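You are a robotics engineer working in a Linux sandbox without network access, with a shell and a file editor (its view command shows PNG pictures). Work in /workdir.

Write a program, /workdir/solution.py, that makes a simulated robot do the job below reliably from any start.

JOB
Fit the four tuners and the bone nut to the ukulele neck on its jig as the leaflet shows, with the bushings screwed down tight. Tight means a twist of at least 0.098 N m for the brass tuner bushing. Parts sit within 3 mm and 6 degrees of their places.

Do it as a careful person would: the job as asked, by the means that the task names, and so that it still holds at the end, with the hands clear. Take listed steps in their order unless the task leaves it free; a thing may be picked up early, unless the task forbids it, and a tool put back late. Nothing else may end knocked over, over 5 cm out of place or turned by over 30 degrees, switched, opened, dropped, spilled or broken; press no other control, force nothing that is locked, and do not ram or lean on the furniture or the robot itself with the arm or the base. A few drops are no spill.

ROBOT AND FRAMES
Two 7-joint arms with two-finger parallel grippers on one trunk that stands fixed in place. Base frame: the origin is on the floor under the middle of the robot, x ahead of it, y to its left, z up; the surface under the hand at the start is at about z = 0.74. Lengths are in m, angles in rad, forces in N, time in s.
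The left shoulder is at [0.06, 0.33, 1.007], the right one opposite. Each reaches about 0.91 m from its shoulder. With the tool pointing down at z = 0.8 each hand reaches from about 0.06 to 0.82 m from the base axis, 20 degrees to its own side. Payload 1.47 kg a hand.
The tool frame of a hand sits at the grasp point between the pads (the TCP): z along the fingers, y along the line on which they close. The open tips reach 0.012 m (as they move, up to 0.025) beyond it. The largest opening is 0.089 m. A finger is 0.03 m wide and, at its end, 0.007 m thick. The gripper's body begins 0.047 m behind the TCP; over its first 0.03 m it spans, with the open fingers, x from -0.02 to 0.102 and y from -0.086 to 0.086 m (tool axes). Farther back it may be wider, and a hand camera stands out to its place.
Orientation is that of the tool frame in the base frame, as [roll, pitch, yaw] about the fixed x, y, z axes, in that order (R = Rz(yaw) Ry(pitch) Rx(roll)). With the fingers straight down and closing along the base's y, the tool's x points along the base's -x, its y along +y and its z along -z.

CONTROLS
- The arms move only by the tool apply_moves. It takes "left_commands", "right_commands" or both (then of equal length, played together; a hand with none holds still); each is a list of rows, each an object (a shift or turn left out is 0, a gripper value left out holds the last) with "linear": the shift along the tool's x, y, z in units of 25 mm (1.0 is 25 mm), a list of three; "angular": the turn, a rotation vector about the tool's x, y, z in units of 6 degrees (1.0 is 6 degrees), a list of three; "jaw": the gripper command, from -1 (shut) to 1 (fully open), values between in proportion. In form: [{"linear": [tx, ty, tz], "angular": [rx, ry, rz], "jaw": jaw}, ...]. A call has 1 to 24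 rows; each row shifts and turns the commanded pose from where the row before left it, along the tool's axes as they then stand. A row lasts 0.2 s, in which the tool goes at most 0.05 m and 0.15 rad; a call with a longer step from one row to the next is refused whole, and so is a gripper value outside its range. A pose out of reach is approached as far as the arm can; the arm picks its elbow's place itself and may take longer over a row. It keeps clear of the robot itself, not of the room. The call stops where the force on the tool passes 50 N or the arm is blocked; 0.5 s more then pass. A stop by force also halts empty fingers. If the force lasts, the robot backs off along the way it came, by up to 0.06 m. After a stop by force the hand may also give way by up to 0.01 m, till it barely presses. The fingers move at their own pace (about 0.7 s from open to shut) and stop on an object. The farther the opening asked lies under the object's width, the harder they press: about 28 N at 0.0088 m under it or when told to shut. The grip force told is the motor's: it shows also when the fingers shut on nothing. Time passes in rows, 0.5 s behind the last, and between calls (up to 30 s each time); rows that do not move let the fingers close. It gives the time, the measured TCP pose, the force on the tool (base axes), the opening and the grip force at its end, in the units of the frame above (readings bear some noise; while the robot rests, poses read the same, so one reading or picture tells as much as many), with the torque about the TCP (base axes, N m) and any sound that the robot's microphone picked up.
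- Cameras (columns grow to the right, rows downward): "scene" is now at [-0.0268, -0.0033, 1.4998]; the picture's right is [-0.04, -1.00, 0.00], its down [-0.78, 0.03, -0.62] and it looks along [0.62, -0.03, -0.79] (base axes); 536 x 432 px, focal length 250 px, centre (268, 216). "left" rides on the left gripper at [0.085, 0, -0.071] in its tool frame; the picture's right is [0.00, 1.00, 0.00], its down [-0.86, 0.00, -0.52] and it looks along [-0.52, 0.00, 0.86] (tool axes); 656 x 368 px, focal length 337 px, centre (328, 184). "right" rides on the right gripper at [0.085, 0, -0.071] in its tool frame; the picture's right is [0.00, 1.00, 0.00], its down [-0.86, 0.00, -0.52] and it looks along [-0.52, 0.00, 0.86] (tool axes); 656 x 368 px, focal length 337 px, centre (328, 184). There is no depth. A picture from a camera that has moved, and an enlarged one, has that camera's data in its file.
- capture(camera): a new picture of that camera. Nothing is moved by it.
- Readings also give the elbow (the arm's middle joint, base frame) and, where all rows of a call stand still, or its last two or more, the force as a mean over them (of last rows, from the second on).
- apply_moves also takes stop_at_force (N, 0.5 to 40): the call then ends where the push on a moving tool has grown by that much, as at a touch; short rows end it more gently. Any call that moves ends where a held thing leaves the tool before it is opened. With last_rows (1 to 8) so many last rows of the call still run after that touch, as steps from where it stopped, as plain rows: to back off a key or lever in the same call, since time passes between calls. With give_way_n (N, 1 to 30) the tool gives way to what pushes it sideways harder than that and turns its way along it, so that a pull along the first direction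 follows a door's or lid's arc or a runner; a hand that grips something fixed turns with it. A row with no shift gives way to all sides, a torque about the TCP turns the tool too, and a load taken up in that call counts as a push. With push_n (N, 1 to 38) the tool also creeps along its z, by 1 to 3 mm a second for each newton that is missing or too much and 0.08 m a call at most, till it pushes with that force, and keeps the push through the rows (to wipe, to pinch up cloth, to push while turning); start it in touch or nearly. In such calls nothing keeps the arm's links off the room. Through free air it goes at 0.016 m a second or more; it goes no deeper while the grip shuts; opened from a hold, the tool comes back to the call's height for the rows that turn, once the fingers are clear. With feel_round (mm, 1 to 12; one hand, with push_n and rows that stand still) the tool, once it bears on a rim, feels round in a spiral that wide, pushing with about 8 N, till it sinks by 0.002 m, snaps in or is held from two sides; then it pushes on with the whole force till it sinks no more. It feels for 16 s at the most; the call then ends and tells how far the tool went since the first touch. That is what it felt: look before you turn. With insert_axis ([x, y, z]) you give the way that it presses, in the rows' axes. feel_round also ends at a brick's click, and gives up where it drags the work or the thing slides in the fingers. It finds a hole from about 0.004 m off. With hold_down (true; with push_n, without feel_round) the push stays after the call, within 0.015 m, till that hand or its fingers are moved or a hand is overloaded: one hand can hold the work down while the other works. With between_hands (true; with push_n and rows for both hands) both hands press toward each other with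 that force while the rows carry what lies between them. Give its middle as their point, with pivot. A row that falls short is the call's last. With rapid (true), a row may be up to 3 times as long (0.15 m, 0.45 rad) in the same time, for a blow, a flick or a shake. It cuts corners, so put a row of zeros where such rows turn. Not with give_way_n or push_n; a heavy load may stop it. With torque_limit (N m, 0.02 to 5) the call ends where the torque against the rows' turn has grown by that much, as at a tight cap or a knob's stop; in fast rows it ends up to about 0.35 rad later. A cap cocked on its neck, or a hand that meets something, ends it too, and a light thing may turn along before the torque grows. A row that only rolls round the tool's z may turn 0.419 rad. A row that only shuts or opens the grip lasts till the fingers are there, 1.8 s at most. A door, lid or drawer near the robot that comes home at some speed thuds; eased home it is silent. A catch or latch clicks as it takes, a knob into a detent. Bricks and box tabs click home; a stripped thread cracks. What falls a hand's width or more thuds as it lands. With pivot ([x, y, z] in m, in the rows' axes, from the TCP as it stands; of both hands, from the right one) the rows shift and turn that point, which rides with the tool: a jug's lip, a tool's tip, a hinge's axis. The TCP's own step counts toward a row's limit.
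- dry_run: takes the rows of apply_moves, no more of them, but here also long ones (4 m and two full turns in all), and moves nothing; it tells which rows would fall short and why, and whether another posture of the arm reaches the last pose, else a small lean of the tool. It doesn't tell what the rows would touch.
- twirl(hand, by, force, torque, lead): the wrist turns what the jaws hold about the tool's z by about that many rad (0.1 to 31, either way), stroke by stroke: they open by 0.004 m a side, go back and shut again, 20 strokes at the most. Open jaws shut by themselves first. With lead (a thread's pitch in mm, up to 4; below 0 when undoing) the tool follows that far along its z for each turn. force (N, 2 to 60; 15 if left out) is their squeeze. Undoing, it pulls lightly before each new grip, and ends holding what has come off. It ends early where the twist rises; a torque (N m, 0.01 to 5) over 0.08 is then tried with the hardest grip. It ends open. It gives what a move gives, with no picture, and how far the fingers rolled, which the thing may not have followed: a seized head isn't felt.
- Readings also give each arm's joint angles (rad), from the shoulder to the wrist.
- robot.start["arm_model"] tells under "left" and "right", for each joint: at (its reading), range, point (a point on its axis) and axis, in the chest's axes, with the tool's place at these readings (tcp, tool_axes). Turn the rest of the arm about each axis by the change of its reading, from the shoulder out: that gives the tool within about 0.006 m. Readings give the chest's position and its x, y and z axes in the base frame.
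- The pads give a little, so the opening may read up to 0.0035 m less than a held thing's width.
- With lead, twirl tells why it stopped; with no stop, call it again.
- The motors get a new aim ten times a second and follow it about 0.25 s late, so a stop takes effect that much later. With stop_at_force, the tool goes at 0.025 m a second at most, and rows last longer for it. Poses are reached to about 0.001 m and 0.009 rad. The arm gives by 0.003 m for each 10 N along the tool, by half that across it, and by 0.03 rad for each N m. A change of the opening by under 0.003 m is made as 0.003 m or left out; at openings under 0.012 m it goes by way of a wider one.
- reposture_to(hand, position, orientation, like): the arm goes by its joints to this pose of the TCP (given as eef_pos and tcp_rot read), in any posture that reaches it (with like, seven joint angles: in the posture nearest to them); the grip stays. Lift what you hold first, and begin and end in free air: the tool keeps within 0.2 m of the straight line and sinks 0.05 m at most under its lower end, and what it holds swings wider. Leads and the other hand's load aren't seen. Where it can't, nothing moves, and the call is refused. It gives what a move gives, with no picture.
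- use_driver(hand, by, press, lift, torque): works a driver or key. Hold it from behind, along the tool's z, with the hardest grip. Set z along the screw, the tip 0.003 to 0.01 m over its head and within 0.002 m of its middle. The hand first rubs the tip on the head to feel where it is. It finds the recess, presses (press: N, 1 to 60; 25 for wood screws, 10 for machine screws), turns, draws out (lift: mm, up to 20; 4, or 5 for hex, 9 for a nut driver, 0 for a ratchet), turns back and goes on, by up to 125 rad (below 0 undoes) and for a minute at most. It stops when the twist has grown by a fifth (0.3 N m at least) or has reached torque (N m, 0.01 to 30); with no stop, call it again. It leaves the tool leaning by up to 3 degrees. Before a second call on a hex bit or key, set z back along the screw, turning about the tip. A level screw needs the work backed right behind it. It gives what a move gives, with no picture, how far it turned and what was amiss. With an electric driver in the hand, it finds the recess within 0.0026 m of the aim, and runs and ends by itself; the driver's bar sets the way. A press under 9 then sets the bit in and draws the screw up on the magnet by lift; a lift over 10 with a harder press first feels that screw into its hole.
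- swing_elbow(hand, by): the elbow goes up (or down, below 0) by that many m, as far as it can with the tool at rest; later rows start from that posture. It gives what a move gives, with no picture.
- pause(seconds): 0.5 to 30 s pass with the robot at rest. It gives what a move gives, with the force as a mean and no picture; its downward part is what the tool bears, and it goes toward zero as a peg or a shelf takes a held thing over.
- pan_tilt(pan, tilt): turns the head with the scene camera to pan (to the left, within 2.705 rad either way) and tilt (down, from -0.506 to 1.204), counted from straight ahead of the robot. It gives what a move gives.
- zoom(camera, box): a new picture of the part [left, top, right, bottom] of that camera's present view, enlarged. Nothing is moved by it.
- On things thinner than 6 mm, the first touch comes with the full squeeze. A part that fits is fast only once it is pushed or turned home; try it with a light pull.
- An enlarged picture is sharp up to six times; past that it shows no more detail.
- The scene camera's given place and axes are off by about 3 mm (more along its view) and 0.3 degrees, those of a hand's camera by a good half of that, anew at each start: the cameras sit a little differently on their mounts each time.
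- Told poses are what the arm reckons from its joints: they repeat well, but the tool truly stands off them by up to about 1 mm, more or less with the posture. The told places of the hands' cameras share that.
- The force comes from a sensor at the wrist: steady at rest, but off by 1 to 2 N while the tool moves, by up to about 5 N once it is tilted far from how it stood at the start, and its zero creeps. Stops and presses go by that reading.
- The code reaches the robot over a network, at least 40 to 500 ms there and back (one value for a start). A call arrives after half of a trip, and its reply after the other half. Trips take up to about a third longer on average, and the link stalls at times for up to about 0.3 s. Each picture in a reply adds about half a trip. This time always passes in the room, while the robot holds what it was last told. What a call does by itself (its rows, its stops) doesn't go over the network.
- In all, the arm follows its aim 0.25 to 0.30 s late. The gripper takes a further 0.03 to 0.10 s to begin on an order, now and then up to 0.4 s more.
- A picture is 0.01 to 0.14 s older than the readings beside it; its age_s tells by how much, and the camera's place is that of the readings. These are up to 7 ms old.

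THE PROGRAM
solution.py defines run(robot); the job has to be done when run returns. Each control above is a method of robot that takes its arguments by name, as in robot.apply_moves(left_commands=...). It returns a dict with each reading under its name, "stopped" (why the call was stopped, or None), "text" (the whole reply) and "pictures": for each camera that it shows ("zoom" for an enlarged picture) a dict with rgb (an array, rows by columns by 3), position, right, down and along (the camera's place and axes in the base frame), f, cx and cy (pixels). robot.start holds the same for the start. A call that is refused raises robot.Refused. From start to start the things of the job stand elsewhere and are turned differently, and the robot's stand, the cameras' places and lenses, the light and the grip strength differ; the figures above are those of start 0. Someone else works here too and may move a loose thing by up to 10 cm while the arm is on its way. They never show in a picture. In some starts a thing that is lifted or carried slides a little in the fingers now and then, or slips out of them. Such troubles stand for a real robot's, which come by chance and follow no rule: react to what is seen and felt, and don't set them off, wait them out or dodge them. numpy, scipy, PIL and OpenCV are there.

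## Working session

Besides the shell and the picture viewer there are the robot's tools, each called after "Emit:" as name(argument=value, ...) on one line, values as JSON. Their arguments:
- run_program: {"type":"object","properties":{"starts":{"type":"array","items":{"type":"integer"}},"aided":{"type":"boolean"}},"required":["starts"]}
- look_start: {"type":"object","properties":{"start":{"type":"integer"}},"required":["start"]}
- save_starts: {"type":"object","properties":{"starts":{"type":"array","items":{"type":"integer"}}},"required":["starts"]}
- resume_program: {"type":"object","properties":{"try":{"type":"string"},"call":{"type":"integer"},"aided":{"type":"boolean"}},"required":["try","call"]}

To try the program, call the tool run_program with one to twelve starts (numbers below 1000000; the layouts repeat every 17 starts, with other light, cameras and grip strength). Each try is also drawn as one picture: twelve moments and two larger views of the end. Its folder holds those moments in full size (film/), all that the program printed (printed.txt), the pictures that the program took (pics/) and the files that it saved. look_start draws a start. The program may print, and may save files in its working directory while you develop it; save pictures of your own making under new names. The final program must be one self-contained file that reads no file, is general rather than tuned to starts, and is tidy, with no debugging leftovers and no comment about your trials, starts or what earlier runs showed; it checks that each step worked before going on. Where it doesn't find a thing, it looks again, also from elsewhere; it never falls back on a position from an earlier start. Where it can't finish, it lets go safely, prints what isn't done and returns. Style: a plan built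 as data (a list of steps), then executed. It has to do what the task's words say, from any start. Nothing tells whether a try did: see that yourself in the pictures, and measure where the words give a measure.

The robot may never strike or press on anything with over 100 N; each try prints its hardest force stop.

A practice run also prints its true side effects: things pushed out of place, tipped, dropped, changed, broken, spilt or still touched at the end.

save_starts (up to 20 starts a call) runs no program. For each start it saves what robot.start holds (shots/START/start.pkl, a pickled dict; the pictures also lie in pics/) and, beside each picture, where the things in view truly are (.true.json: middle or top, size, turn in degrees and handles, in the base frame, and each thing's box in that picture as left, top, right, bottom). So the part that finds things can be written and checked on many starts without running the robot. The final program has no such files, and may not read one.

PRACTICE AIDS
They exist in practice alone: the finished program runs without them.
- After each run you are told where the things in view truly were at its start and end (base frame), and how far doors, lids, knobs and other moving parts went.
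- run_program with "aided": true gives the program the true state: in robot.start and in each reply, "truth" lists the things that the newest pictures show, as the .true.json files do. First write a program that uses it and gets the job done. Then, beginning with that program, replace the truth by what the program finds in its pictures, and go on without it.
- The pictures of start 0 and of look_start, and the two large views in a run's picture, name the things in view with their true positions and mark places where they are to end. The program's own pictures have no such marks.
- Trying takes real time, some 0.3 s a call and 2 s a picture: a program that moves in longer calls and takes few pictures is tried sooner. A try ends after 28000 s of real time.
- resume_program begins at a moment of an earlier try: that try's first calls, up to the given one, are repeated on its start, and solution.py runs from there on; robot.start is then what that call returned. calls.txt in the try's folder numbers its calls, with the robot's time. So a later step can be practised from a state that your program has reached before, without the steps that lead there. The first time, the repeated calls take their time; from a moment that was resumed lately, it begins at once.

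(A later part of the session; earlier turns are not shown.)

```bash
cd /workdir && cat src/d_arm.py src/e_kinds.py
```

```text
# ---------------------------------------------------------------- an arm with its hand and camera

DOWN = np.diag([-1.0, 1.0, -1.0])
CAMERA_LEAN = 0.5435
CAMERA = frame((85, 0, -71), rot(-CAMERA_LEAN * Y) @ rot(PI / 2 * Z))
PICTURE, FOCAL = np.array([656, 368]), 337
WIDE_OPEN = 89.0
TABLE = 740.0


def tool(place, yaw=0.0, pitch=0.0):
    """A pose with the fingers down; at yaw 0 the camera is on the robot's side of them, and
    a pitch above 0 raises it."""
    return frame(place, rot(yaw * Z) @ rot(pitch * Y) @ DOWN)


def lookout(target, distance, bearing, lean, aside=0.0):
    """The tool's pose from which its camera looks along a bearing at a target, leaning from straight down."""
    pose = tool((0, 0, 0), bearing, CAMERA_LEAN - lean)
    return frame(target - moved(pose @ CAMERA, (-aside, 0, distance))) @ pose


def lean_and_yaw(pose):
    lean = swing(-Z, pose[:3, 2])
    return lean, heading((rot(-lean) @ pose[:3, :3] @ DOWN)[:, 0])


def line(start, goal, step=40.0, turn=None):
    """Poses on the straight way between two poses; turn is the change of yaw, if not the shortest."""
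    (lean0, yaw0), (lean1, yaw1) = lean_and_yaw(start), lean_and_yaw(goal)
    turn, way = wrap(yaw1 - yaw0) if turn is None else turn, (goal - start)[:3, 3]
    count = int(max(norm(way) / step, (abs(turn) + norm(lean1 - lean0)) / 0.13)) + 1
    return [frame(start[:3, 3] + way * u, rot(lean0 + (lean1 - lean0) * u) @ rot((yaw0 + turn * u) * Z) @ DOWN)
            for u in np.arange(1, count + 1) / count]


class Arm:
    def __init__(self, robot, side, readings):
        self.robot, self.side, self.readings = robot, side, readings
        self.sign = 1 if side == 'left' else -1
        model = robot.start['arm_model'][side]
        chest = frame(np.multiply(readings['chest position'], 1000), np.array(readings['chest axes']).T)
        self.rest_angles, self.limits = np.array(model['at']), np.array(model['range'])
        self.rest_points = moved(chest, np.multiply(model['point'], 1000))
        self.rest_axes = unit(np.array(model['axis']) @ chest[:3, :3].T)
        self.rest_pose = chest @ frame(np.multiply(model['tcp'], 1000), rot(rotvec(np.array(model['tool_axes']).T)))
        self.shoulder = self.rest_points[0]
        self.home = tool((330, 430 * self.sign, 1020), self.sign * PI / 2)
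        self.mount = CAMERA
        self.aim = self.pose
        self.load = None
        self.parked = self.still = self.cramped = False

    def read(self, name):
        return np.array(self.readings[f'{self.side}_{name}'], float)

    @property
    def pose(self):
        return frame(self.read('eef_pos') * 1000, Rotation.from_euler('xyz', self.read('tcp_rot')).as_matrix())

    @property
    def angles(self):
        return self.read('joint angles')

    @property
    def opening(self):
        return float(self.read('grip_width')) * 1000

    def forward(self, angles):
        """The tool's pose, and a point and the axis of each joint."""
        chain, points, axes = np.eye(4), [], []
        for change, point, axis in zip(angles - self.rest_angles, self.rest_points, self.rest_axes):
            points.append(moved(chain, point))
            axes.append(chain[:3, :3] @ axis)
            chain = chain @ turned(change * axis, point)
        return chain @ self.rest_pose, np.array(points), np.array(axes)

    def solve(self, goal):
        """Joint angles for a pose with the elbow straight up, or None if it is out of easy reach."""
        if norm(goal[:3, 3] - 250 * goal[:3, 2] - self.shoulder) > 800:
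            return None
        bearing = heading(goal[:3, 3] - 250 * goal[:3, 2] - self.shoulder)
        roll = wrap(self.sign * (lean_and_yaw(goal)[1] - bearing) - PI)
        angles, free = np.array([-self.sign * bearing, 0.1, 0, 1.6, 0, 1.0, roll]), [0, 1, 3, 4, 5, 6]
        for _ in range(25):
            pose, points, axes = self.forward(angles)
            error = np.r_[(goal[:3, 3] - pose[:3, 3]) / 300, rotvec(goal @ inv(pose))]
            if abs(error).max() < 1e-3:
                angles[6] = wrap(angles[6])
                inside = (angles > self.limits[:, 0] + 0.08) & (angles < self.limits[:, 1] - 0.08)
                easy = angles[3] < 2.8 and abs(angles[4]) < 1.7 and angles[5] > 0.25
                return angles if inside.all() and easy and points[:6, 2].min() > TABLE + 85 else None
            rates = np.c_[np.cross(axes, pose[:3, 3] - points) / 300, axes][free]
            step = np.linalg.solve(rates @ rates.T + 1e-3 * np.eye(6), rates @ error)
            angles[free] += step / max(1, abs(step).max() / 0.4)
        return None

    def reaches(self, *poses):
        return all(self.solve(pose) is not None for pose in poses)

    def call(self, name, **arguments):
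        reply = getattr(self.robot, name)(**arguments)
        self.readings.update(reply)
        self.parked, self.still = False, name == 'pause'
        return reply

    def rest(self):
        if not self.still:
            self.call('pause', seconds=0.5)

    def play(self, poses, opening=None, **options):
        """Send the tool through poses; tells whether a touch stopped it. Where the arm stops or falls
        short, later moves count from where it is."""
        jaw = {} if opening is None else {'jaw': float(np.clip(2 * opening / WIDE_OPEN - 1, -1, 1))}
        while poses:
            start, batch, poses = self.aim, poses[:24], poses[24:]
            steps = [inv(before) @ pose for before, pose in zip([start, *batch], batch)]
            rows = [{'linear': (step[:3, 3] / 25).tolist(), 'angular': (rotvec(step) / (6 * DEG)).tolist(), **jaw}
                    for step in steps]
            stopped = self.call('apply_moves', **{self.side + '_commands': rows}, **options)['stopped'] or ''
            self.aim, error = batch[-1], (self.pose - batch[-1])[:3, 3]
            if "row's line" in stopped:
                way = unit((self.aim - start)[:3, 3])
                self.aim = frame(way * (way @ error)) @ self.aim
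            elif 'push_n' in options and not stopped:
                self.aim = raised(self.aim, error[2])
            elif stopped or norm(error) > 8:
                self.aim = self.pose
                poses[:1] = line(self.aim, poses[0]) if poses else []
            if self.load and opening is None and self.opening < max(self.load.width - 3, 1):
                self.load = self.load._replace(width=self.opening)
                raise Trouble(f'the {self.load.thing.kind.name} slipped in the fingers')
            if stopped and not options:
                self.cramped = True
                raise Trouble(f'the {self.side} arm was stopped: {stopped}')
            if stopped:
                return True
        return False

    def wrist_turn(self, goal):
        """The change of yaw to a goal, the way round that the wrist allows."""
        turn, angles = wrap(lean_and_yaw(goal)[1] - lean_and_yaw(self.aim)[1]), self.solve(goal)
        if angles is None:
            return turn
        return turn + 2 * PI * round((self.sign * (angles[6] - self.angles[6]) - turn) / (2 * PI))

    def move(self, goal, step=40.0, **options):
        return self.play(line(self.aim, goal, step), **options)

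    def shift(self, way, step=40.0, **options):
        return self.move(frame(way) @ self.aim, step, **options)

    def settle(self, goal):
        """Move to a goal nearby and take out what the arm falls short by."""
        self.move(goal, 10)
        for _ in range(2):
            self.rest()
            error = (goal - self.pose)[:3, 3]
            if norm(error) > 0.5:
                self.shift(error)

    def set_opening(self, opening):
        if abs(opening - self.opening) > 1.5:
            self.play([self.aim], opening)

    def straighten(self, goal):
        """Go to a pose in free air by the joints, so that the elbow ends straight up."""
        self.call('reposture_to', hand=self.side, position=(goal[:3, 3] / 1000).tolist(),
                  orientation=Rotation.from_matrix(goal[:3, :3]).as_euler('xyz').tolist(),
                  like=self.solve(goal).tolist())
        self.aim, self.cramped = goal, False

    def look(self, point, width):
        """An enlarged picture round a point, about that wide there."""
        self.rest()
        camera = self.pose @ self.mount
        local = moved(inv(camera), point)
        half = PICTURE / 2 * np.clip(width * FOCAL / local[2] / PICTURE[1], 1 / 6, 1)
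        middle = np.clip(PICTURE / 2 + FOCAL * local[:2] / local[2], half, PICTURE - half)
        reply = self.robot.zoom(camera=self.side, box=np.r_[middle - half, middle + half].tolist())
        return View(self.side, reply['pictures']['zoom'], camera, [(fingers(self.opening), self.pose)])

    def calibrate(self):
        """Find how the camera sits on the hand from the outlines of the fingers."""
        sights = []
        for opening, places in [(WIDE_OPEN, [(0, -48, 0), (0, 48, 0)]), (20, [(0, 0, 12)])]:
            self.set_opening(opening)
            for place in places:
                view = self.look(moved(self.pose, place), 48)
                view.own = []
                sights.append((view, fingers(self.opening + (0.3 if opening < WIDE_OPEN else 0))))
        match = fit(sights, self.pose, (3, 3, 3), (0.004,) * 3, reach=5, outline_only=True)
        if match.score > 0.55:
            self.mount = inv(match.pose) @ self.pose @ self.mount
        return match.score > 0.55


# ---------------------------------------------------------------- kinds of things

# A way to lie: the thing's own direction that points up, how many turn-overs it is from upright,
# and how far off it may be let go and still settle so.
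Stance = namedtuple('Stance', 'up rank basin')

# A way to be gripped: the line on which the jaws close, the width, points midway between the faces
# of which the pads must cover a share, and how little it is liked.
Grip = namedtuple('Grip', 'axis width patch share cost')


def polar(slope, bearing=0):
    """The direction at so many degrees from z."""
    return rot(bearing * DEG * Z) @ rot(slope * DEG * Y) @ Z


def attitudes(*rows):
    """Groups of rotations for rows of (direction that points up, degrees till the looks repeat, step)."""
    return [np.array([rot(yaw * DEG * Z) @ rot(swing(unit(up + 1e-6 * X), Z)) for yaw in range(0, period, step)])
            for up, period, step in rows]


def patch(axis, across, heights):
    """Points on the upright plane through the origin that is square to an axis."""
    aside, height = grid(across, heights).T
    return np.outer(aside, np.cross(Z, axis)) + np.outer(height, Z)


def above(values, limit, width):
    return 0.5 + 0.5 * np.tanh((values - limit) / width)


def brassy(tones):
    """Brass is yellow, or white where it mirrors the lamp."""
    return 0.55 + 0.45 * np.maximum(above(tones[..., 1], 0.8, 0.2), above(tones[..., 0], 5.55, 0.04))


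def pale(tones):
    bright, yellow, red = np.moveaxis(tones, -1, 0)
    return 0.4 + 0.6 * above(bright, 4.35, 0.2) * above(-yellow, -0.65, 0.2) * above(red, -0.24, 0.1)


def reddish(tones):
    return 0.5 + 0.5 * above(tones[..., 2], 0.35, 0.15)


def blue(tones):
    return 0.4 + 0.6 * above(-tones[..., 1], 0.2, 0.15)


def any_tint(tones):
    return np.ones(tones.shape[:-1])


@dataclass(eq=False)
class Kind:
    name: str
    shape: Shape
    total: int
    attitudes: list
    tint: callable
    core: float
    least_score: float
    stances: list = ()
    fitting_grips: list = ()
    other_grips: list = ()


TUNER_KIND = Kind(
    'tuner', TUNER, 4,
    attitudes(*[(up, 360, 10) for up in (Z, X, -X, Y, polar(140, -90))]), any_tint, 1, 0.31,
    [Stance(Z, 0, 28 * DEG), Stance(X, 1, 15 * DEG), Stance(-X, 1, 15 * DEG), Stance(Y, 1, 15 * DEG)],
    [Grip(X, 20, patch(X, range(-7, 8, 2), range(3, 13, 2)), 0.35, 0)],
    [Grip(polar(90, a), 5.8, patch(X, [0], range(22, 39, 2)), 0.5, 1) for a in range(0, 180, 15)])

BUSHING_KIND = Kind(
    'bushing', BUSHING, 4,
    attitudes((Z, 60, 15), (-Z, 60, 15), (polar(96), 360, 20), (polar(104, 90), 360, 20),
              (polar(52), 360, 20), (polar(140), 360, 30)), brassy, 0.75, 0.45,
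    [Stance(Z, 0, 28 * DEG), Stance(-Z, 3, 20 * DEG)]
    + [Stance(polar(slope, a), rank, basin * DEG)
       for slope, rank, basin in [(56, 1, 6), (98, 2, 22)] for a in range(0, 360, 10)],
    [Grip(polar(90, a), 12, patch(polar(90, a), range(-3, 4, 2), np.arange(6.5, 11.5)), 0.4, 0)
     for a in (30, 90, 150)],
    [Grip(polar(90, a), 15, patch(polar(90, a), (-1, 0, 1), (3.6, 4.6, 5.6)), 0.85, 1) for a in range(0, 180, 10)]
    + [Grip(polar(90, a), 13, patch(polar(90, a), (-1, 1), np.arange(7.5, 11.5)), 0.5, 5) for a in range(0, 180, 10)]
    + [Grip(Z, 11.5, ring(disc(3.5, sides=12), 5.75), 0.5, 1)])

NUT_KIND = Kind(
    'nut', NUT, 1,
    attitudes((Z, 180, 10), (Y, 180, 10), (X, 180, 20),
              *[(up, 360, 10) for a in (16, 30, 43, 56) for up in (polar(a), polar(90, 90 - a))]), pale, 0.45, 0.42,
    [Stance(Z, 0, 22 * DEG), Stance(-Z, 0, 22 * DEG), Stance(Y, 1, 30 * DEG), Stance(-Y, 1, 30 * DEG)],
    [Grip(Y, 6, patch(Y, range(-15, 16, 2), range(7, 11)), 0.3, 0)],
    [Grip(X, NUT_LENGTH, patch(X, (-2, 0, 2), range(2, 10)), 0.3, 1)]
    + [Grip(axis, width, NUT.middle + grid(range(-6, 7, 2), (-2, 0, 2)) @ [X, side] + x * X, 0.4, 1 + abs(x) / 3)
       for axis, width, side in [(Y, 6, Z), (Z, 10.8, Y)] for x in (-10, 0, 10)])

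NECK_KIND = Kind(
    'neck', HEADSTOCK, 1,
    attitudes(*[(polar(roll), 360, 5) for roll in (0, -15, 15, -30, 30, -45, 45)]), reddish, 0.6, 0.38,
    [Stance(Z, 0, 0)],
    [Grip(X, 34.4 - y / 25, patch(X, range(-12, 13, 4), range(4, 19, 2)) + y * Y, 0.6, (-100 - y) / 20)
     for y in (-100, -120, -140)])

PLATE_KIND = Kind('pocket plate', PLATE, 1, attitudes((Z, 180, 5)), blue, 0.9, 0.35)


@dataclass(eq=False)
class Thing:
    kind: Kind
    pose: np.ndarray
    fixed: bool = False
    tight: bool = False
    snags: int = 0

    @property
    def middle(self):
        return moved(self.pose, self.kind.shape.middle)

    @property
    def points(self):
        return moved(self.pose, self.kind.shape.points)

    @property
    def body(self):
        return NECK if self.kind is NECK_KIND else self.kind.shape, self.pose

    @property
    def settled(self):
        """The pose, turned to the nearest way to lie."""
        up = max((self.pose[:3, :3] @ stance.up for stance in self.kind.stances), key=lambda up: up[2])
        return turned(swing(up, Z), self.middle) @ self.pose

    def overlaps(self, other):
        shape, pose = self.body
        core = other.points[::5] + 0.15 * (other.middle - other.points[::5])
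        return np.mean(shape.distance(moved(inv(pose), core)) < 0) > 0.1


# ---------------------------------------------------------------- heights on the table

CLUTTER_HEIGHT = 25.0


def round_brush(width):
    return cv2.getStructuringElement(cv2.MORPH_ELLIPSE, (width, width))


MAP_CORNER, MAP_SIZE = np.array([100, -650]), np.array([950, 1350])


def map_cells(points):
    cells = (points[..., :2] - MAP_CORNER + 0.5).astype(int).clip(0, MAP_SIZE - 1)
    return cells[..., 0], cells[..., 1]


@lru_cache(40)
def relief(shape, numbers):
    """A window of the map, and how high a shape with that pose stands in it."""
    pose = np.reshape(numbers, (4, 4))
    window = tuple(slice(max(c.min() - 6, 0), min(c.max() + 6, size))
                   for c, size in zip(map_cells(moved(pose, shape.points)), MAP_SIZE))
    x, y = np.float32(np.mgrid[window] + MAP_CORNER[:, None, None])
    heights = np.zeros_like(x)
    for planes in shape.bodies:
        top, bottom = np.full_like(x, np.inf), np.zeros_like(x)
        for a, b, c, d in (planes @ inv(pose)).tolist():
            level = -(a * x + b * y + d) / (c if abs(c) > 1e-4 else 1e-4)
            top, bottom = (top, np.maximum(bottom, level)) if c < -1e-4 else (np.minimum(top, level), bottom)
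        heights = np.maximum(heights, np.where(top > bottom, top, 0))
    return window, heights


class Ground:
    """How high things stand over each square millimetre of the table. The floors leave out the
    neck, whose underside is the ceiling of a gap."""

    def __init__(self, bodies=(), heights=None):
        self.heights = np.full(MAP_SIZE, TABLE, np.float32) if heights is None else heights.copy()
        self.floors, self.ceiling, self._widened = self.heights, TABLE, {}
        for shape, pose in sorted(bodies, key=lambda body: body[0] is NECK):
            if shape is NECK:
                self.floors, self.ceiling = self.heights.copy(), pose[2, 3]
            window, heights = relief(shape, tuple(pose.flat))
            self.heights[window] = np.maximum(self.heights[window], heights)

    def under(self, points, margin=0):
        """The greatest height within a margin of each point."""
        if margin not in self._widened:
            self._widened[margin] = cv2.dilate(self.heights, round_brush(2 * margin + 1))
        return self._widened[margin][map_cells(points)]

    def room(self, points, margin):
        """How high the lowest of each set of points is over the ground."""
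        return (points[..., 2] - self.under(points, margin)).min(-1)

    def buried(self, points, depth=3):
        """The share of some points that would lie inside something."""
        heights = points[..., 2]
        in_gap = (heights > self.floors[map_cells(points)] - depth) & (heights < self.ceiling)
        return np.mean((heights < self.under(points) - depth) & ~in_gap, axis=-1)

    def levels(self, points, margin=0):
        """The levels under some points on which a thing could rest."""
        levels, counts = np.unique(self.under(points, margin).round(1), return_counts=True)
        return levels[counts > 3]


def clutter(views, middle):
    """Heights for what is neither bare table nor known, round the jig's middle: low, but rising
    steeply behind the jig where it is wide or unseen. Narrow strips are tape."""
    size = MAP_SIZE // 2
    spots = ring(grid(*map(np.arange, size)) * 2 + 0.5 + MAP_CORNER, TABLE)
    local = spots - middle
    in_front = (abs(local[:, 0] + 180) < 50) & (abs(local[:, 1]) < 190)
    bare, seen, shown = np.zeros((3, len(spots)), bool)
    for camera in ('left', 'right', 'scene'):
        samples, settled = [], seen & (camera == 'scene')
        for view in [v for v in views if v.camera == camera]:
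            index = np.flatnonzero(view.shows(spots))
            shown[index] = True
            index = index[~view.covered(spots[index])]
            pixels = view.pixels(spots[index]).round().astype(int)
            blur = np.clip(0.7 * view.focal / abs(view.depth(middle)), 0.3, 1.5)
            samples.append((index, view.tones(blur)[pixels[:, 1], pixels[:, 0], 1:]))
        if samples:
            index, tints = (np.concatenate(column) for column in zip(*samples))
            like_table = norm(tints - np.median(tints[in_front[index]], axis=0), axis=1) < 0.24
            seen[index] = bare[index[like_table & ~settled[index]]] = True
    foreign = np.uint8((seen & ~bare) | ~shown).reshape(size)
    _, gaps, measures, _ = cv2.connectedComponentsWithStats(1 - foreign, connectivity=4)
    foreign[measures[gaps, cv2.CC_STAT_AREA] < 40] = 1
    low = cv2.morphologyEx(foreign, cv2.MORPH_OPEN, round_brush(9))
    whole = cv2.morphologyEx(foreign, cv2.MORPH_CLOSE, round_brush(7))
    wide = cv2.morphologyEx(whole, cv2.MORPH_OPEN, round_brush(31)) * (local[:, 0] > 125).reshape(size)
    heights = TABLE + CLUTTER_HEIGHT * low + np.minimum(4 * cv2.distanceTransform(wide, cv2.DIST_L2, 5), 250)
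    return np.kron(heights, np.ones((2, 2))).astype(np.float32)


def judge(views, kind, match, ground):
    """A match, marked down where a side is missing or little shows, where its colour is wrong, and
    where it would float, be buried or perch on the neck."""
    shape = kind.shape
    core = moved(match.pose, shape.middle + kind.core * (shape.points[::5] - shape.middle))
    tones = [view.sample(view.pixels(core[shown])[None])[0] for view in views
             if (shown := view.shows(core) & ~view.covered(core)).any()]
    if not tones:
        return match._replace(score=0.0)
    points = moved(match.pose, shape.points)
    resting = np.interp(ground.buried(points), (0.1, 0.4), (1, 0.3))
    resting *= np.interp(ground.room(points, 3), (2.5, 6), (1, 0.5))
    resting *= 0.75 if points[:, 2].min() > TABLE + 38 else 1
    enough = min(1, match.count / (0.2 * len(points)))
    colour = kind.tint(np.vstack(tones)).mean()
    return match._replace(score=float((match.score + match.worst) / 2 * enough * resting * colour))


def detect(views, kind, ground, middle, span, tries):
    """Things of a kind that the pictures show near a place, as matches, the best first."""
    shape = kind.shape

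    def likely(spots, tones):
        return kind.tint(tones) * np.interp(ground.under(spots, 12) - TABLE, (35, 45, 65, 70), (1, 0.75, 0.75, 0))

    def guesses(view, attitude, spot):
        rise = -((shape.points - shape.middle) @ attitude[2]).min()
        steps = np.linspace(-1, 1, 7) * (12 + 0.3 * shape.radius)
        pixel = view.pixels(spot[None])
        around = [place[:2] + grid(steps, steps) for place in (spot, view.spots(pixel, TABLE + 55)[0])]
        for level in ground.levels(np.vstack(around)):
            centre = view.spots(pixel, level + rise)[0]
            pose = frame(centre - attitude @ shape.middle, attitude)
            points = moved(pose, shape.points)
            if ground.buried(points) < 0.3 and ground.room(points, 3) < 3:
                yield centre, pose

    hits = [(score, view, attitude, spot) for view in views for score, attitude, spot
            in search(view, shape, kind.attitudes, max(middle[2], TABLE + 20), middle, span, 6, likely)]
    matches, tried = [], []
    for _, *hit in sorted(hits, key=lambda hit: -hit[0]):
        for centre, pose in guesses(*hit):
            best = max([m.score for m in matches if shape.distance(moved(inv(m.pose), [centre]))[0] < 2], default=0)
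            near = [other for other in tried if norm(moved(other, shape.middle) - centre) < 6]
            again = len(near) > tries ** 0.5 + 3 or any(np.less(apart(pose, other), (2.5, 0.3)).all() for other in near)
            if best < 1.15 * kind.least_score and not again:
                showing = [v for v in views if v.shows(centre, -20)]
                match = fit([(v, shape) for v in showing], pose, (3, 3, 1), (0.1, 0.1, 0.3))
                matches.append(judge(showing, kind, match, ground))
                tried.append(pose)
        if len(tried) >= tries:
            break
    return sorted(matches, key=lambda m: -m.score)


def register(views, jig, covers):
    """Fit the jig, then move each camera a little so that all pictures agree on where it is."""
    hide(views, covers)
    match = fit_level(views, JIG, jig)
    for eye in {tuple(view.eye) for view in views}:
        group = [view for view in views if tuple(view.eye) == eye]
        seen = fit([(view, JIG) for view in group], match.pose, (1, 1, 0.5), (0.002,) * 3, reach=2)
        for view in group:
            view.pose = match.pose @ inv(seen.pose) @ view.pose if seen.score > 0.45 else view.pose
    return match


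def at_rest(views, kind, pose, ground):
    """Fit a thing anew as it must lie: on a level, and quite upright if it is nearly so."""
    middle = kind.shape.middle
    if kind is NUT_KIND and tilt(pose) > PI / 2:
        pose = pose @ turned(PI * X, middle)
    if tilt(pose) < (3 if kind is NECK_KIND else 10) * DEG:
        pose = turned(swing(pose[:3, 2], Z), moved(pose, middle)) @ pose
    points = moved(pose, kind.shape.points)
    gap = min(ground.levels(points, 2) - points[:, 2].min(), key=abs, default=0)
    if abs(gap) < 2.3 + kind.shape.radius / 50:
        pose = raised(pose, gap)
    return fit([(v, kind.shape) for v in views], pose, (2, 2, 0), (0, 0, 0.1), 1.5, pivot=middle).pose
```

```bash
cd /workdir && cat src/f_grasp.py
```

```text
# ---------------------------------------------------------------- choosing a grasp

def rim(width, length, radius):
    """Points (x, 0, z) round the edge of a finger's plate whose tip is at z = 0."""
    corners = oblong(width, 2 * length, radius, (0, -length))
    points = np.vstack([np.linspace(a, b, int(norm(b - a) / 3) + 1, endpoint=False)
                        for a, b in zip(corners, np.roll(corners, -1, 0))])
    return np.insert(points[points[:, 1] > -length], 1, 0, axis=1)


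@cache
def finger_points(width, opening):
    """Points on the space that the fingers take from an opening to a width, in the tool frame."""
    tip, plate = max(fingertip(width), fingertip(opening)), opening / 2 + 6.9
    layers = [rim(31.4, 36, 3.7) + (0, y, tip) for y in np.linspace(width / 2, plate, int((plate - width / 2) / 4) + 2)]
    finger = np.vstack([*layers, rim(19, 28, 6.8) + (0, opening / 2 + 12.3, tip - 8)])
    return np.vstack([finger, finger * (1, -1, 1)])


@cache
def body_points(opening):
    """Points on the rest of the hand: the fingers' roots, their links, the camera and the wrist."""
    tip, half, points = fingertip(opening), opening / 2, []
    for low, high in [((-16, -half - 26, tip - 52), (16, half + 26, tip - 36)),
                      ((-20, -half - 42, -100), (20, half + 42, tip - 50)),
                      ((0, -45, -100), (102, 45, -47)), ((-50, -50, -250), (50, 50, -95))]:
        box = grid(*[np.linspace(a, b, int((b - a) / 12) + 2) for a, b in zip(low, high)])
        points.append(box[((box == low) | (box == high)).any(1)])
    return np.vstack(points)


def hand_points(opening):
    opening = round(opening)
    return np.vstack([finger_points(opening, opening), body_points(opening)])


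def off_pad(points):
    """How far points are outside the outline of a pad whose finger's tip is at z = 0."""
    beyond = np.stack([abs(points[..., 0]) - 11.45, points[..., 2] + 4.4], -1)
    return norm(beyond.clip(0), axis=-1) + beyond.max(-1).clip(None, 0) - 3.3


def crowding(ground, points):
    """A cost for how near sets of finger points come to the ground; endless where they would touch."""
    room = ground.room(points, 1)
    cost = (2.5 - room).clip(0) + 3 * (ground.room(points, 3) < 0) + (ground.room(points, 5) < 0)
    return np.where(room < 0.9, np.inf, cost)


def rough_grips(thing):
    """Grips across a thing wherever its two outermost spots lie opposite each other."""
    grips, points = [], thing.kind.shape.points
    for bearing in range(0, 180, 10):
        axis = polar(90, bearing) @ thing.pose[:3, :3]
        along = points @ axis
        ends = [points[along > along.max() - 1], points[along < along.min() + 1]]
        if unit(ends[0].mean(0) - ends[1].mean(0)) @ axis > np.cos(25 * DEG):
            spots = np.vstack([(end.mean(0), end[(end @ thing.pose[2, :3]).argmax()]) for end in ends])
            spots += np.outer((along.max() + along.min()) / 2 - spots @ axis, axis)
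            grips.append(Grip(axis, round(np.ptp(along)), spots, 0.7, 12))
    return grips


# Where the middle of the fingertips may lie from the middle of a grip, in the tool's axes.
TIP_PLACES = grid(np.arange(-16, 17, 1.6), [0], np.arange(-2, 13, 0.75))

# The pose is the tool's; sequel is what was chosen for afterwards.
Grasp = namedtuple('Grasp', 'cost pose grip opening sequel')


def grasps(thing, ground, grips, pitches, afterwards, up=Z):
    """Ways to take a thing, the best first; pitches count from the direction up. afterwards(axes, places,
    fingers) gives a further cost and a sequel for the tool at each of the places."""
    found = []
    for grip, sign in product(grips, (1, -1)):
        across = sign * thing.pose[:3, :3] @ grip.axis
        down, spots = unit(across @ up * across - up), moved(thing.pose, grip.patch)
        centre = spots.mean(0)
        for pitch in pitches if abs(across[2]) < 0.6 else ():
            axes = rot(pitch * DEG * across) @ np.c_[np.cross(across, down), across, down]
            inside = -off_pad((spots - centre) @ axes - TIP_PLACES[:, None])
            covering = (inside / 1.5).clip(0, 1).mean(1) >= grip.share
            tips, depth = TIP_PLACES[covering], inside[covering].clip(0, 5).mean(1)
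            local = (thing.points[::3] - centre) @ axes
            proud = local[abs(local[:, 1]) > grip.width / 2 + 0.6]
            free = off_pad(proud - tips[:, None]).min(1, initial=9) > 1.8
            places = centre + (tips - fingertip(grip.width) * Z) @ axes.T
            base = grip.cost + 2 * (5 - depth) + abs(tips[:, 0]) / 6 + abs(pitch) / 20 + 10 * abs(across[2])
            for gap, penalty in ((4, 0), (2.5, 4)):
                opening = max(round(grip.width + 2 * gap), 12)
                hand = finger_points(grip.width, opening)
                free_here = np.flatnonzero(free)
                free_here = free_here[ground.room(places[free_here, None] + hand[::7] @ axes.T, 1) > 0.9]
                if len(free_here):
                    extra, sequels = afterwards(axes, places[free_here], hand)
                    costs = (base[free_here] + penalty + extra
                             + crowding(ground, places[free_here, None] + hand @ axes.T))
                    best = costs.argmin()
                    pose = frame(places[free_here[best]], axes)
                    way_in = np.vstack([hand[::3] - back * Z for back in (6, 12, 20)])
                    if (costs[best] < np.inf and ground.room(moved(pose, body_points(opening)), 6) > 4
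                            and ground.room(moved(pose, way_in), 1) > 0.9):
                        found.append(Grasp(costs[best], pose, grip, opening, sequels[best]))
    return sorted(found, key=lambda grasp: grasp.cost)


def fitting_grasps(thing, ground, goal):
    """Upright grasps with which a thing can be brought to its place: near the middle of the pads,
    or for the neck with the camera over the headstock."""
    carry = goal @ inv(thing.pose)

    def fits_there(axes, places, hand):
        costs = crowding(ground, moved(carry, places[:, None] + hand @ axes.T))
        to_origin = (thing.pose[:3, 3] - places) @ axes[:, 0]
        suits = to_origin > 0 if thing.kind is NECK_KIND else abs(to_origin) < 8.5
        return np.where(suits, costs, np.inf), [None] * len(places)

    return grasps(thing, ground, thing.kind.fitting_grips, [0], fits_there, thing.pose[:3, 2])


def turning_grasps(thing, ground):
    """Grasps from which a thing can be set down on bare table, as near upright as may be.
    The sequel is the tool's pitch and its height over the table there."""
    pitches = np.arange(-20, 71, 5) * DEG
    ups = np.array([tool((0, 0, 0), 0, pitch)[2, :3] for pitch in pitches])
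    stance_ups, ranks, basins = map(np.array, zip(*thing.kind.stances))

    def set_down(axes, places, hand):
        up = ups @ axes.T
        off = np.arccos((up @ thing.pose[:3, :3] @ stance_ups.T).clip(-1, 1)) / basins
        costs = np.where(off < 1, 30 * ranks + 5 * off ** 2, 120 + 5 * off[:, :1]).min(1) + abs(pitches) / (25 * DEG)
        standing = places @ up.T - (thing.points @ up.T).min(0)
        least = np.maximum(1.2 - (hand @ ups.T).min(0), 6 - (body_points(20) @ ups.T).min(0))
        drops = (least - standing).clip(0)
        costs = np.where(drops < 4, costs + 2.5 * drops, np.inf)
        best = np.arange(len(places)), costs.argmin(1)
        return costs[best], np.c_[pitches[best[1]], (standing + drops)[best]]

    grips = [*thing.kind.fitting_grips, *thing.kind.other_grips, *rough_grips(thing)]
    return grasps(thing, ground, grips, (-20, -15, -10, -5, 0, 5, 10, 15, 20, 35, 50), set_down)


def drags(thing, ground):
    """Ways to draw a thing toward open ground with the tips of the shut fingers on top of it, the
    best first, as the tool's pose at the touch and the shift."""
    points, alone = thing.points, Ground([thing.body])
    foot, shut = points[:, 2].min(), finger_points(0, 0)
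    sole = ring(grid(range(-12, 13, 2), (-6.5, -4.5, -2.5, 2.5, 4.5, 6.5)), fingertip(0))
    ways = [way for way in ring(np.vstack([disc(length, sides=12) for length in (12, 20, 30)]), 0)
            if all(ground.buried(points + share * way, 1) <= ground.buried(points, 1) for share in (0.3, 0.6, 1))
            and ground.room(np.array([thing.middle + way]), 0) < thing.middle[2] - foot + 2]
    gains = [sum(np.mean(ground.under(points + way, margin) < foot + 2) for margin in (3, 8, 14)) for way in ways]
    ways = [ways[index] for index in np.argsort(gains)[::-1][:6]]
    found = []
    for yaw in np.arange(16) * PI / 8:
        axes = tool((0, 0, 0), yaw)
        places = ring(thing.middle[:2] + grid(*[range(-30, 31, 2)] * 2), 0)
        tops = alone.under(places[:, None] + moved(axes, sole))
        places[:, 2] = tops.max(1) + fingertip(0)
        touching = (tops > tops.max(1, keepdims=True) - 0.7).sum(1) * (tops.max(1) > thing.middle[2] + 1.5)
        places, touching = places[touching > 1], touching[touching > 1]
        for rank, way in enumerate(ways):
            sweep = np.vstack([moved(axes, shut[::3]) + share * way for share in (0, 0.5, 1)])
            merits = np.where(ground.room(places[:, None] + sweep, 2) > 2, np.minimum(touching, 12), 0)
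            if merits.any():
                best = np.argmax(merits - norm((places - thing.middle)[:, :2], axis=1) / 100)
                found.append((rank - merits[best], frame(places[best]) @ axes, way))
    return [drag for _, *drag in sorted(found, key=lambda drag: drag[0])]
```

```bash
cd /workdir && cat src/g_bench.py
```

```text
# ---------------------------------------------------------------- finding and moving things

BOARD = TABLE + BOARD_HEIGHT
TRAVEL_LEVEL = TABLE + 75
SEARCH_SPAN = np.array([300, 450])
PARTS = [TUNER_KIND, BUSHING_KIND, NUT_KIND]

# A thing in a hand: its pose in the tool frame, the opening, and the tool's pose when it was taken.
Load = namedtuple('Load', 'thing held width origin')


def level_hold(goal, held):
    """The tool's pose, with the fingers straight down, that brings a held thing to a goal."""
    pose = tool((0, 0, 0), lean_and_yaw(goal @ inv(held))[1])
    return frame((goal - pose @ held)[:3, 3]) @ pose


def backed(pose, distance):
    return pose @ frame(-distance * Z)


class Bench:
    """The two arms, and what is known of the things on the table."""

    def __init__(self, robot):
        readings = dict(robot.start)
        self.arms = [Arm(robot, side, readings) for side in ('left', 'right')]
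        scene = robot.start['pictures']['scene']
        axes = np.c_[scene['right'], scene['down'], scene['along']]
        self.overview = View('scene', scene, frame(np.multiply(scene['position'], 1000), axes))
        self.jig = self.clutter = None
        self.things, self.misses = [], []
        self.calibrated = self.surveyed = False

    @property
    def middle(self):
        return moved(self.jig, (-40, -135, 0))

    def other(self, arm):
        return next(other for other in self.arms if other is not arm)

    def of_kind(self, kind):
        return [thing for thing in self.things if thing.kind is kind]

    def has_neck(self):
        return any(neck.fixed for neck in self.of_kind(NECK_KIND))

    def bodies(self, *without):
        held = [arm.load.thing for arm in self.arms if arm.load]
        jig = [] if self.jig is None else [(JIG_BULK, self.jig)]
        return jig + [thing.body for thing in self.things if thing not in (*without, *held)]

    def ground(self, *without):
        """What a hand has to keep clear of."""
        return Ground(self.bodies(*without), self.clutter)

    def footing(self, *without):
        """What a thing may rest on or lie behind; low clutter might be the thing itself."""
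        tall = np.where(self.clutter > TABLE + CLUTTER_HEIGHT + 1, self.clutter, np.float32(TABLE))
        return Ground(self.bodies(*without), tall)

    def move_jig(self, pose):
        """Correct the jig's place, and with it that of all that is fixed to it or stands in its pockets."""
        for thing in self.things:
            if thing.fixed or norm((thing.pose - self.jig)[:2, 3]) < 35:
                thing.pose = pose @ inv(self.jig) @ thing.pose
        self.jig = pose

    def lose(self, thing, why):
        self.things.remove(thing)
        self.surveyed = False
        raise Trouble(f'the {thing.kind.name} {why}')

    def doubt(self, thing, why):
        """Give up on a step, and see how the thing lies now."""
        if not self.examine(thing):
            self.lose(thing, why)
        raise Trouble(f'the {thing.kind.name} {why}')

    # -- ways through the air

    def travel(self, arm, goal, opening=None):
        """Go up, across and down to a pose, with the other arm out of the way."""
        self.park(self.other(arm))
        self.fly(arm, goal, opening)

    def fly(self, arm, goal, opening=None):
        bulk = hand_points(max(arm.opening, opening or 0))
        if arm.load:
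            bulk = np.vstack([bulk, moved(arm.load.held, arm.load.thing.body[0].points)])

        def high(pose):
            return raised(pose, max(0, TRAVEL_LEVEL - moved(pose, bulk)[:, 2].min()))

        def erect(pose):
            lean, yaw = lean_and_yaw(pose)
            plumb = high(tool(pose[:3, 3], yaw))
            return plumb if norm(lean) > 0.5 and arm.reaches(plumb) else high(pose)

        if high(arm.aim)[2, 3] > arm.aim[2, 3] + 3:
            arm.move(high(arm.aim), 25)
        if arm.cramped:
            arm.shift(80 * Z)
            arm.straighten(arm.home)
        ground, start, end = self.ground(), erect(arm.aim), erect(goal)
        hub = np.array([450, 100 * arm.sign, max(start[2, 3], end[2, 3], 900)])
        first, second, turn = frame(hub, start[:3, :3]), frame(hub, end[:3, :3]), arm.wrist_turn(end)
        routes = [line(start, end, turn=turn), line(start, first) + line(first, second, turn=turn) + line(second, end)]
        routes = [[high(pose) for pose in line(arm.aim, start) + route + line(end, high(goal))] for route in routes]
        route = max(routes, key=lambda route: min(5, *(ground.room(moved(pose, bulk), 6) for pose in route)))
        arm.play(route + line(high(goal), goal, 20), opening)
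        if np.greater(apart(arm.pose, goal), (8, 0.1)).any():
            arm.aim, arm.cramped = arm.pose, True
            raise Trouble(f'the {arm.side} arm fell short of a pose')

    def park(self, arm):
        if not arm.parked:
            self.fly(arm, arm.home, WIDE_OPEN)
            arm.straighten(arm.home)
            arm.parked = True

    # -- looking

    def set_up(self):
        """Bring both arms into a known posture and calibrate their cameras against the table."""
        for arm in self.arms:
            arm.straighten(tool((420, 200 * arm.sign, 1080), 0.1 * arm.sign))
        for arm in self.arms:
            for x, y in [(340, 170), (380, 120), (420, 220)]:
                arm.move(tool((x, y * arm.sign, 960), 0, 0.45))
                if arm.calibrate():
                    break
            arm.play(line(arm.aim, tool((420, 200 * arm.sign, 1080), 0.1 * arm.sign)), WIDE_OPEN)
        self.calibrated = True

    def find_jig(self):
        """Find the jig by its blue plate, or by the neck once that lies over it."""
        kind, level = (NECK_KIND, BOARD + NECK_SEAT) if self.has_neck() else (PLATE_KIND, BOARD)
        flat = Ground(heights=np.full(MAP_SIZE, level, np.float32))
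        for x, y, z in [(420, 200, 1080), (500, 150, 1060), (460, 300, 1100)]:
            views = []
            for arm in self.arms:
                self.fly(arm, tool((x, y * arm.sign, z), 0.1 * arm.sign), WIDE_OPEN)
                views.append(arm.look(moved(arm.pose, 300 * Z), 1000))
            marks = detect(views, kind, flat, np.array([600, 50, BOARD]), SEARCH_SPAN, 8)
            jigs = [fit_level(views, JIG, upright((*m.pose[:2, 3], BOARD), heading(m.pose[:3, 0]) + half), 5)
                    for m in marks[:3] for half in (0, PI)]
            if jigs and (best := max(jigs, key=lambda m: m.score)).score > (0.3 if self.has_neck() else 0.45):
                return self.move_jig(best.pose)
        raise Trouble('the jig was not found')

    def scan(self, aside, ahead):
        """Pictures of the table round the jig, from in front and from behind, by both hands."""
        views = []
        for arm in sorted(self.arms, key=lambda arm: arm.parked):
            for x, bearing in [(ahead - 140, 0.1 * arm.sign), (ahead + 110, PI)]:
                pose = lookout((*self.middle[:2] + (x, aside * arm.sign), 1115), 0, bearing, 0.26)
                if arm.reaches(pose):
                    self.travel(arm, pose, WIDE_OPEN)
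                    views += [arm.look(moved(pose @ arm.mount, (0, y, 300)), 139) for y in (-98, 0, 98)]
        return views

    def survey(self):
        """Find the jig and all that is loose; for what is missing, look from more places."""
        spurned = []
        for aside, ahead in [(135, 0), (70, -50), (300, -30), (200, 40)]:
            if self.jig is None:
                self.find_jig()
            views = self.scan(aside, ahead)
            match = register(views, self.jig, self.bodies()[1:])
            if match.score < 0.35:
                self.find_jig()
                match = register(views, self.jig, self.bodies()[1:])
            self.move_jig(match.pose)
            self.recognise(views, spurned)
            if all(len(self.of_kind(kind)) == kind.total for kind in [NECK_KIND, *PARTS]):
                break
        self.surveyed = True

    def recognise(self, views, spurned):
        """Keep the things that still lie where they did, and search the pictures for the others."""
        if self.clutter is None:
            hide([self.overview, *views], self.bodies())
            self.clutter = clutter([self.overview, *views], self.middle)
        for kinds in ([NECK_KIND], PARTS):
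            for thing in [t for t in self.things if t.kind in kinds and not t.fixed]:
                if not self.lies_still(views, thing):
                    self.things.remove(thing)
            for kind in [kind for kind in kinds if len(self.of_kind(kind)) < kind.total]:
                hide(views, self.bodies())
                tries = 20 if kind is NECK_KIND else 140
                self.confirm(kind, detect(views, kind, self.footing(), self.middle, SEARCH_SPAN, tries), spurned)
        hide(views, self.bodies())
        self.clutter = np.minimum(self.clutter, clutter(views, self.middle))

    def lies_still(self, views, thing):
        """False if pictures show that a thing is no longer where it was."""
        near = [view for view in views if view.shows(thing.middle, 10)]
        if not near:
            return True
        hide(near, self.bodies(thing))
        match = fit_level(near, thing.kind.shape, thing.pose, 2)
        return match.score > 0.8 * thing.kind.least_score and apart(match.pose, thing.pose)[0] < 2.5

    def confirm(self, kind, matches, spurned):
        """Look closely at the likeliest matches till enough things of a kind are known."""
        looks = kind.total + 4
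        for match in matches:
            if len(self.of_kind(kind)) == kind.total or not looks or match.score < 0.6 * kind.least_score:
                return
            thing = Thing(kind, match.pose)
            middle = thing.middle
            if self.is_new(thing) and not any(k is kind and norm(spot - middle) < 8 for k, spot in spurned):
                looks -= 1
                if self.examine(thing, 1 + (match.score > 1.1 * kind.least_score)):
                    self.things.append(thing)
                else:
                    spurned.append((kind, middle))

    def is_new(self, thing, *without):
        others = [other for other in self.things if other not in without and NECK_KIND not in (other.kind, thing.kind)]
        return not any(other.overlaps(thing) or thing.overlaps(other) for other in others)

    def look(self, arm, point, width, *without):
        """A picture round a point in which the known things, but for some, count as in the way."""
        view = arm.look(point, width)
        view.covers = self.bodies(*without)
        return view

    def glances(self, point, width, sides, *without):
        """Pairs of pictures of a spot from near by, each from another side, where nothing hides it."""
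        ground, footing, hand = self.ground(*without), self.footing(*without), hand_points(WIDE_OPEN)
        rays, options, used = np.linspace(0.04, 0.4, 20)[:, None], [], []
        for arm, turn, lean, farther in product(self.arms, np.arange(8) * PI / 4 + 0.25, (0.3, 0.6), (0, 60)):
            bearing = heading(point - arm.shoulder) + arm.sign * turn
            poses = [lookout(point, 140 + width + farther, bearing, lean, aside) for aside in (-40, 40)]
            bulk = np.vstack([moved(pose, hand) for pose in poses])
            if ground.room(bulk, 6) > 8 and bulk[:, 2].min() > TABLE + 62:
                sights = np.vstack([point + rays * ((pose @ CAMERA)[:3, 3] - point) - 5 * Z for pose in poses])
                hidden = np.mean(sights[:, 2] < footing.under(sights, 3))
                effort = 2 * arm.parked + abs(wrap(bearing - lean_and_yaw(arm.aim)[1])) / 4
                options.append((60 * hidden + 8 * lean + farther / 12 + effort, arm, bearing, poses))
        for _, arm, bearing, poses in sorted(options, key=lambda option: option[0]):
            if len(used) < sides and all(abs(wrap(bearing - other)) > 1.2 for other in used) and arm.reaches(*poses):
                used.append(bearing)
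                self.travel(arm, poses[0], WIDE_OPEN)
                first = self.look(arm, point, width, *without)
                arm.move(poses[1])
                yield [first, self.look(arm, point, width, *without)]

    def examine(self, thing, sides=2):
        """Look closely at where a thing is thought to be; tells whether it was found there."""
        kind, shape, footing = thing.kind, thing.kind.shape, self.footing(thing)
        for views in self.glances(thing.middle, min(2 * shape.radius + 30, 140), sides, thing):
            fits = [fit([(v, shape) for v in views], guess, (3, 3, 2), (0.1, 0.1, 0.3), pivot=shape.middle)
                    for guess in (thing.pose, thing.settled)]
            matches = [judge(views, kind, match, footing) for match in fits]
            if kind is not NECK_KIND:
                matches += detect(views, kind, footing, thing.middle, 10 + 0.6 * shape.radius, 16)
            for match in sorted(matches, key=lambda m: -m.score):
                if match.score > kind.least_score and self.is_new(Thing(kind, match.pose), thing):
                    thing.pose = at_rest(views, kind, match.pose, footing)
                    return True
        return False

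    # -- taking and setting down

    def take(self, arm, thing, grasp):
        """See that a thing is still there, grip it and lift it."""
        kind, held = thing.kind, inv(grasp.pose) @ thing.pose
        self.travel(arm, backed(grasp.pose, 60), min(grasp.opening + 40, WIDE_OPEN))
        view = self.look(arm, moved(thing.pose, kind.shape.middle), 2.6 * kind.shape.radius, thing)
        match = fit([(view, thing.body[0])], thing.pose, (2, 2, 0), (0, 0, 0.08), 2.5, pivot=kind.shape.middle)
        if match.score < 0.8 * kind.least_score or np.greater(apart(match.pose, thing.pose), (3, 0.15)).any():
            self.doubt(thing, 'does not lie as was thought')
        thing.pose = match.pose
        goal = thing.pose @ inv(held)
        clear = 4 + np.clip(fingertip(grasp.opening) - moved(held, kind.shape.points)[:, 2].min(), 8, 40)
        arm.play(line(arm.aim, backed(goal, 50)) + [backed(goal, 50)] * 2, grasp.opening)
        arm.settle(backed(goal, clear))
        arm.shift(clear * goal[:3, 2], 4, stop_at_force=6)
        arm.rest()
        if (goal - arm.pose)[:3, 3] @ goal[:3, 2] > 2:
            self.give_up(arm, thing, goal, 'could not be reached by the fingers')
        arm.set_opening(0)
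        if not -3.6 < arm.opening - grasp.grip.width < 2.5:
            arm.set_opening(grasp.opening)
            self.give_up(arm, thing, goal, 'was not gripped as meant')
        arm.load = Load(thing, inv(arm.pose) @ thing.pose, arm.opening, arm.pose)
        arm.shift(25 * Z, 8)

    def give_up(self, arm, thing, pose, why):
        """Draw back from a grasp that failed, and bear it in mind."""
        self.misses.append(pose)
        arm.move(backed(arm.aim, 40))
        self.doubt(thing, why)

    def demerit(self, grasp):
        """The cost of a grasp, raised where grasps much like it have failed."""
        tips = moved(grasp.pose, 24 * Z)
        return grasp.cost + sum(25 for miss in self.misses if norm(moved(miss, 24 * Z) - tips) < 8
                                and abs(miss[:3, 1] @ grasp.pose[:3, 1]) > np.cos(12 * DEG))

    def release(self, arm, gap):
        """Open the fingers a little and draw them back."""
        load, arm.load = arm.load, None
        load.thing.pose = arm.pose @ load.held
        arm.set_opening(load.width + 2 * gap)
        arm.move(backed(arm.aim, 45), 12)

    def set_down(self, arm, pose):
        self.travel(arm, raised(pose, 10))
        arm.shift(-16 * Z, 2, stop_at_force=3)
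        thing = arm.load.thing
        self.release(arm, 7)
        if not self.examine(thing):
            self.lose(thing, 'did not stay where it was set down')

    def free_place(self, arm, thing, held, pitch, height):
        """A pose of the tool for setting a thing down on the bare table in front of the jig, or None."""
        ground, hand = self.ground(thing), body_points(40)
        patch = np.vstack([disc(radius) for radius in (5, 18, 31, 44)])
        spots = self.middle[:2] + grid((-175, -190, -205, -235), range(-190, 191, 20))
        spots = spots[ground.under(spots[:, None] + patch, 6).max(1) < TABLE + 1]
        handy = moved(self.jig, (-230, -90, 0))[:2]
        too_near = np.any([norm(spots - each.shoulder[:2], axis=1) < 335 for each in self.arms], axis=0)
        for spot in spots[np.argsort(norm(spots - handy, axis=1) + 200 * too_near)]:
            options = []
            for yaw in heading(self.jig[:3, 0]) + np.arange(12) * PI / 6:
                pose = tool((0, 0, TABLE + height), yaw, pitch)
                pose[:2, 3] = spot - moved(pose @ held, thing.kind.shape.middle)[:2]
                if ground.room(moved(pose, hand), 6) > 4 and arm.reaches(pose, raised(pose, 70)):
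                    options.append(pose)
            if options:
                return min(options, key=lambda pose: abs(arm.solve(pose)) @ (0, 0, 0, 0, 1.5, 0, 1))
        return None

    def carry_aside(self, thing):
        """Take a thing to the table in front of the jig and set it down as near upright as may be."""
        ground, placeless = self.ground(thing), set()
        for grasp in sorted(turning_grasps(thing, ground), key=self.demerit):
            for arm in self.reaching(grasp.pose):
                if (arm, grasp.sequel[0]) in placeless:
                    continue
                place = self.free_place(arm, thing, inv(grasp.pose) @ thing.pose, *grasp.sequel)
                placeless.add((arm, grasp.sequel[0]))
                if place is not None:
                    self.take(arm, thing, grasp)
                    return self.set_down(arm, place)
        thing.snags += 1
        if thing.snags > 1:
            self.drag_clear(thing)
        self.doubt(thing, 'lies where no hand can grip it')

    def drag_clear(self, thing):
        """Draw a thing out of a tight spot with the fingertips."""
        for pose, way in drags(thing, self.ground(thing)):
            for arm in self.reaching(pose, frame(way) @ pose):
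                self.travel(arm, raised(pose, 40), 0)
                arm.settle(raised(pose, 6))
                arm.shift(-9 * Z, 1.5, stop_at_force=3)
                arm.shift(way, 1.5, push_n=3)
                arm.shift(45 * Z, 12)
                thing.pose = frame(way / 2) @ thing.pose
                return

    def rest_neck(self, neck):
        """Put the neck back on its two rests beside the pocket plate."""
        rest = self.jig @ frame(NECK_REST)
        arm = next((arm for arm in self.arms if arm.load), None) or self.fetch(neck, [rest])[0]
        self.set_down(arm, level_hold(rest, arm.load.held))

    def reaching(self, *poses):
        """The arms that can go straight in to each of the poses, the handiest first."""
        arms = sorted(self.arms, key=lambda arm: norm(poses[0][:3, 3] - arm.shoulder) + 80 * arm.parked)
        return (arm for arm in arms if arm.reaches(*poses, *(backed(pose, 60) for pose in poses)))

    def fetch(self, thing, goals):
        """Take a thing upright in a hand that can bring it to one of the goals, moving or turning it
        over first if need be. Gives that arm and goal."""
        for _ in range(6):
            if tilt(thing.pose) < 2 * DEG or thing.kind is NECK_KIND:
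                ground = self.ground(thing)
                options = [(grasp, goal) for goal in goals for grasp in fitting_grasps(thing, ground, goal)]
                for grasp, goal in sorted(options, key=lambda option: self.demerit(option[0])):
                    there = goal @ inv(thing.pose) @ grasp.pose
                    if ground.room(moved(there, body_points(grasp.opening)), 3) > -2:
                        for arm in self.reaching(grasp.pose, there):
                            self.take(arm, thing, grasp)
                            return arm, goal
            if thing.kind is NECK_KIND:
                break
            self.carry_aside(thing)
        raise Trouble(f'the {thing.kind.name} could not be taken upright')

    def hands_are_empty(self):
        return not any(arm.load for arm in self.arms)

    def empty_hands(self):
        """After trouble: set down what is held; what has fallen is to be searched for."""
        arm = next(arm for arm in self.arms if arm.load)
        thing, held, _, origin = arm.load
        if arm.opening < 1:
            arm.load = None
            self.lose(thing, 'has fallen')
        if thing.kind is NECK_KIND:
            return self.rest_neck(thing)
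        pitch = heading((-arm.aim[2, 2], arm.aim[2, 0]))
        height = -moved(tool((0, 0, 0), 0, pitch) @ held, thing.kind.shape.points)[:, 2].min()
        place = self.free_place(arm, thing, held, pitch, height)
        self.set_down(arm, origin if place is None else place)
```

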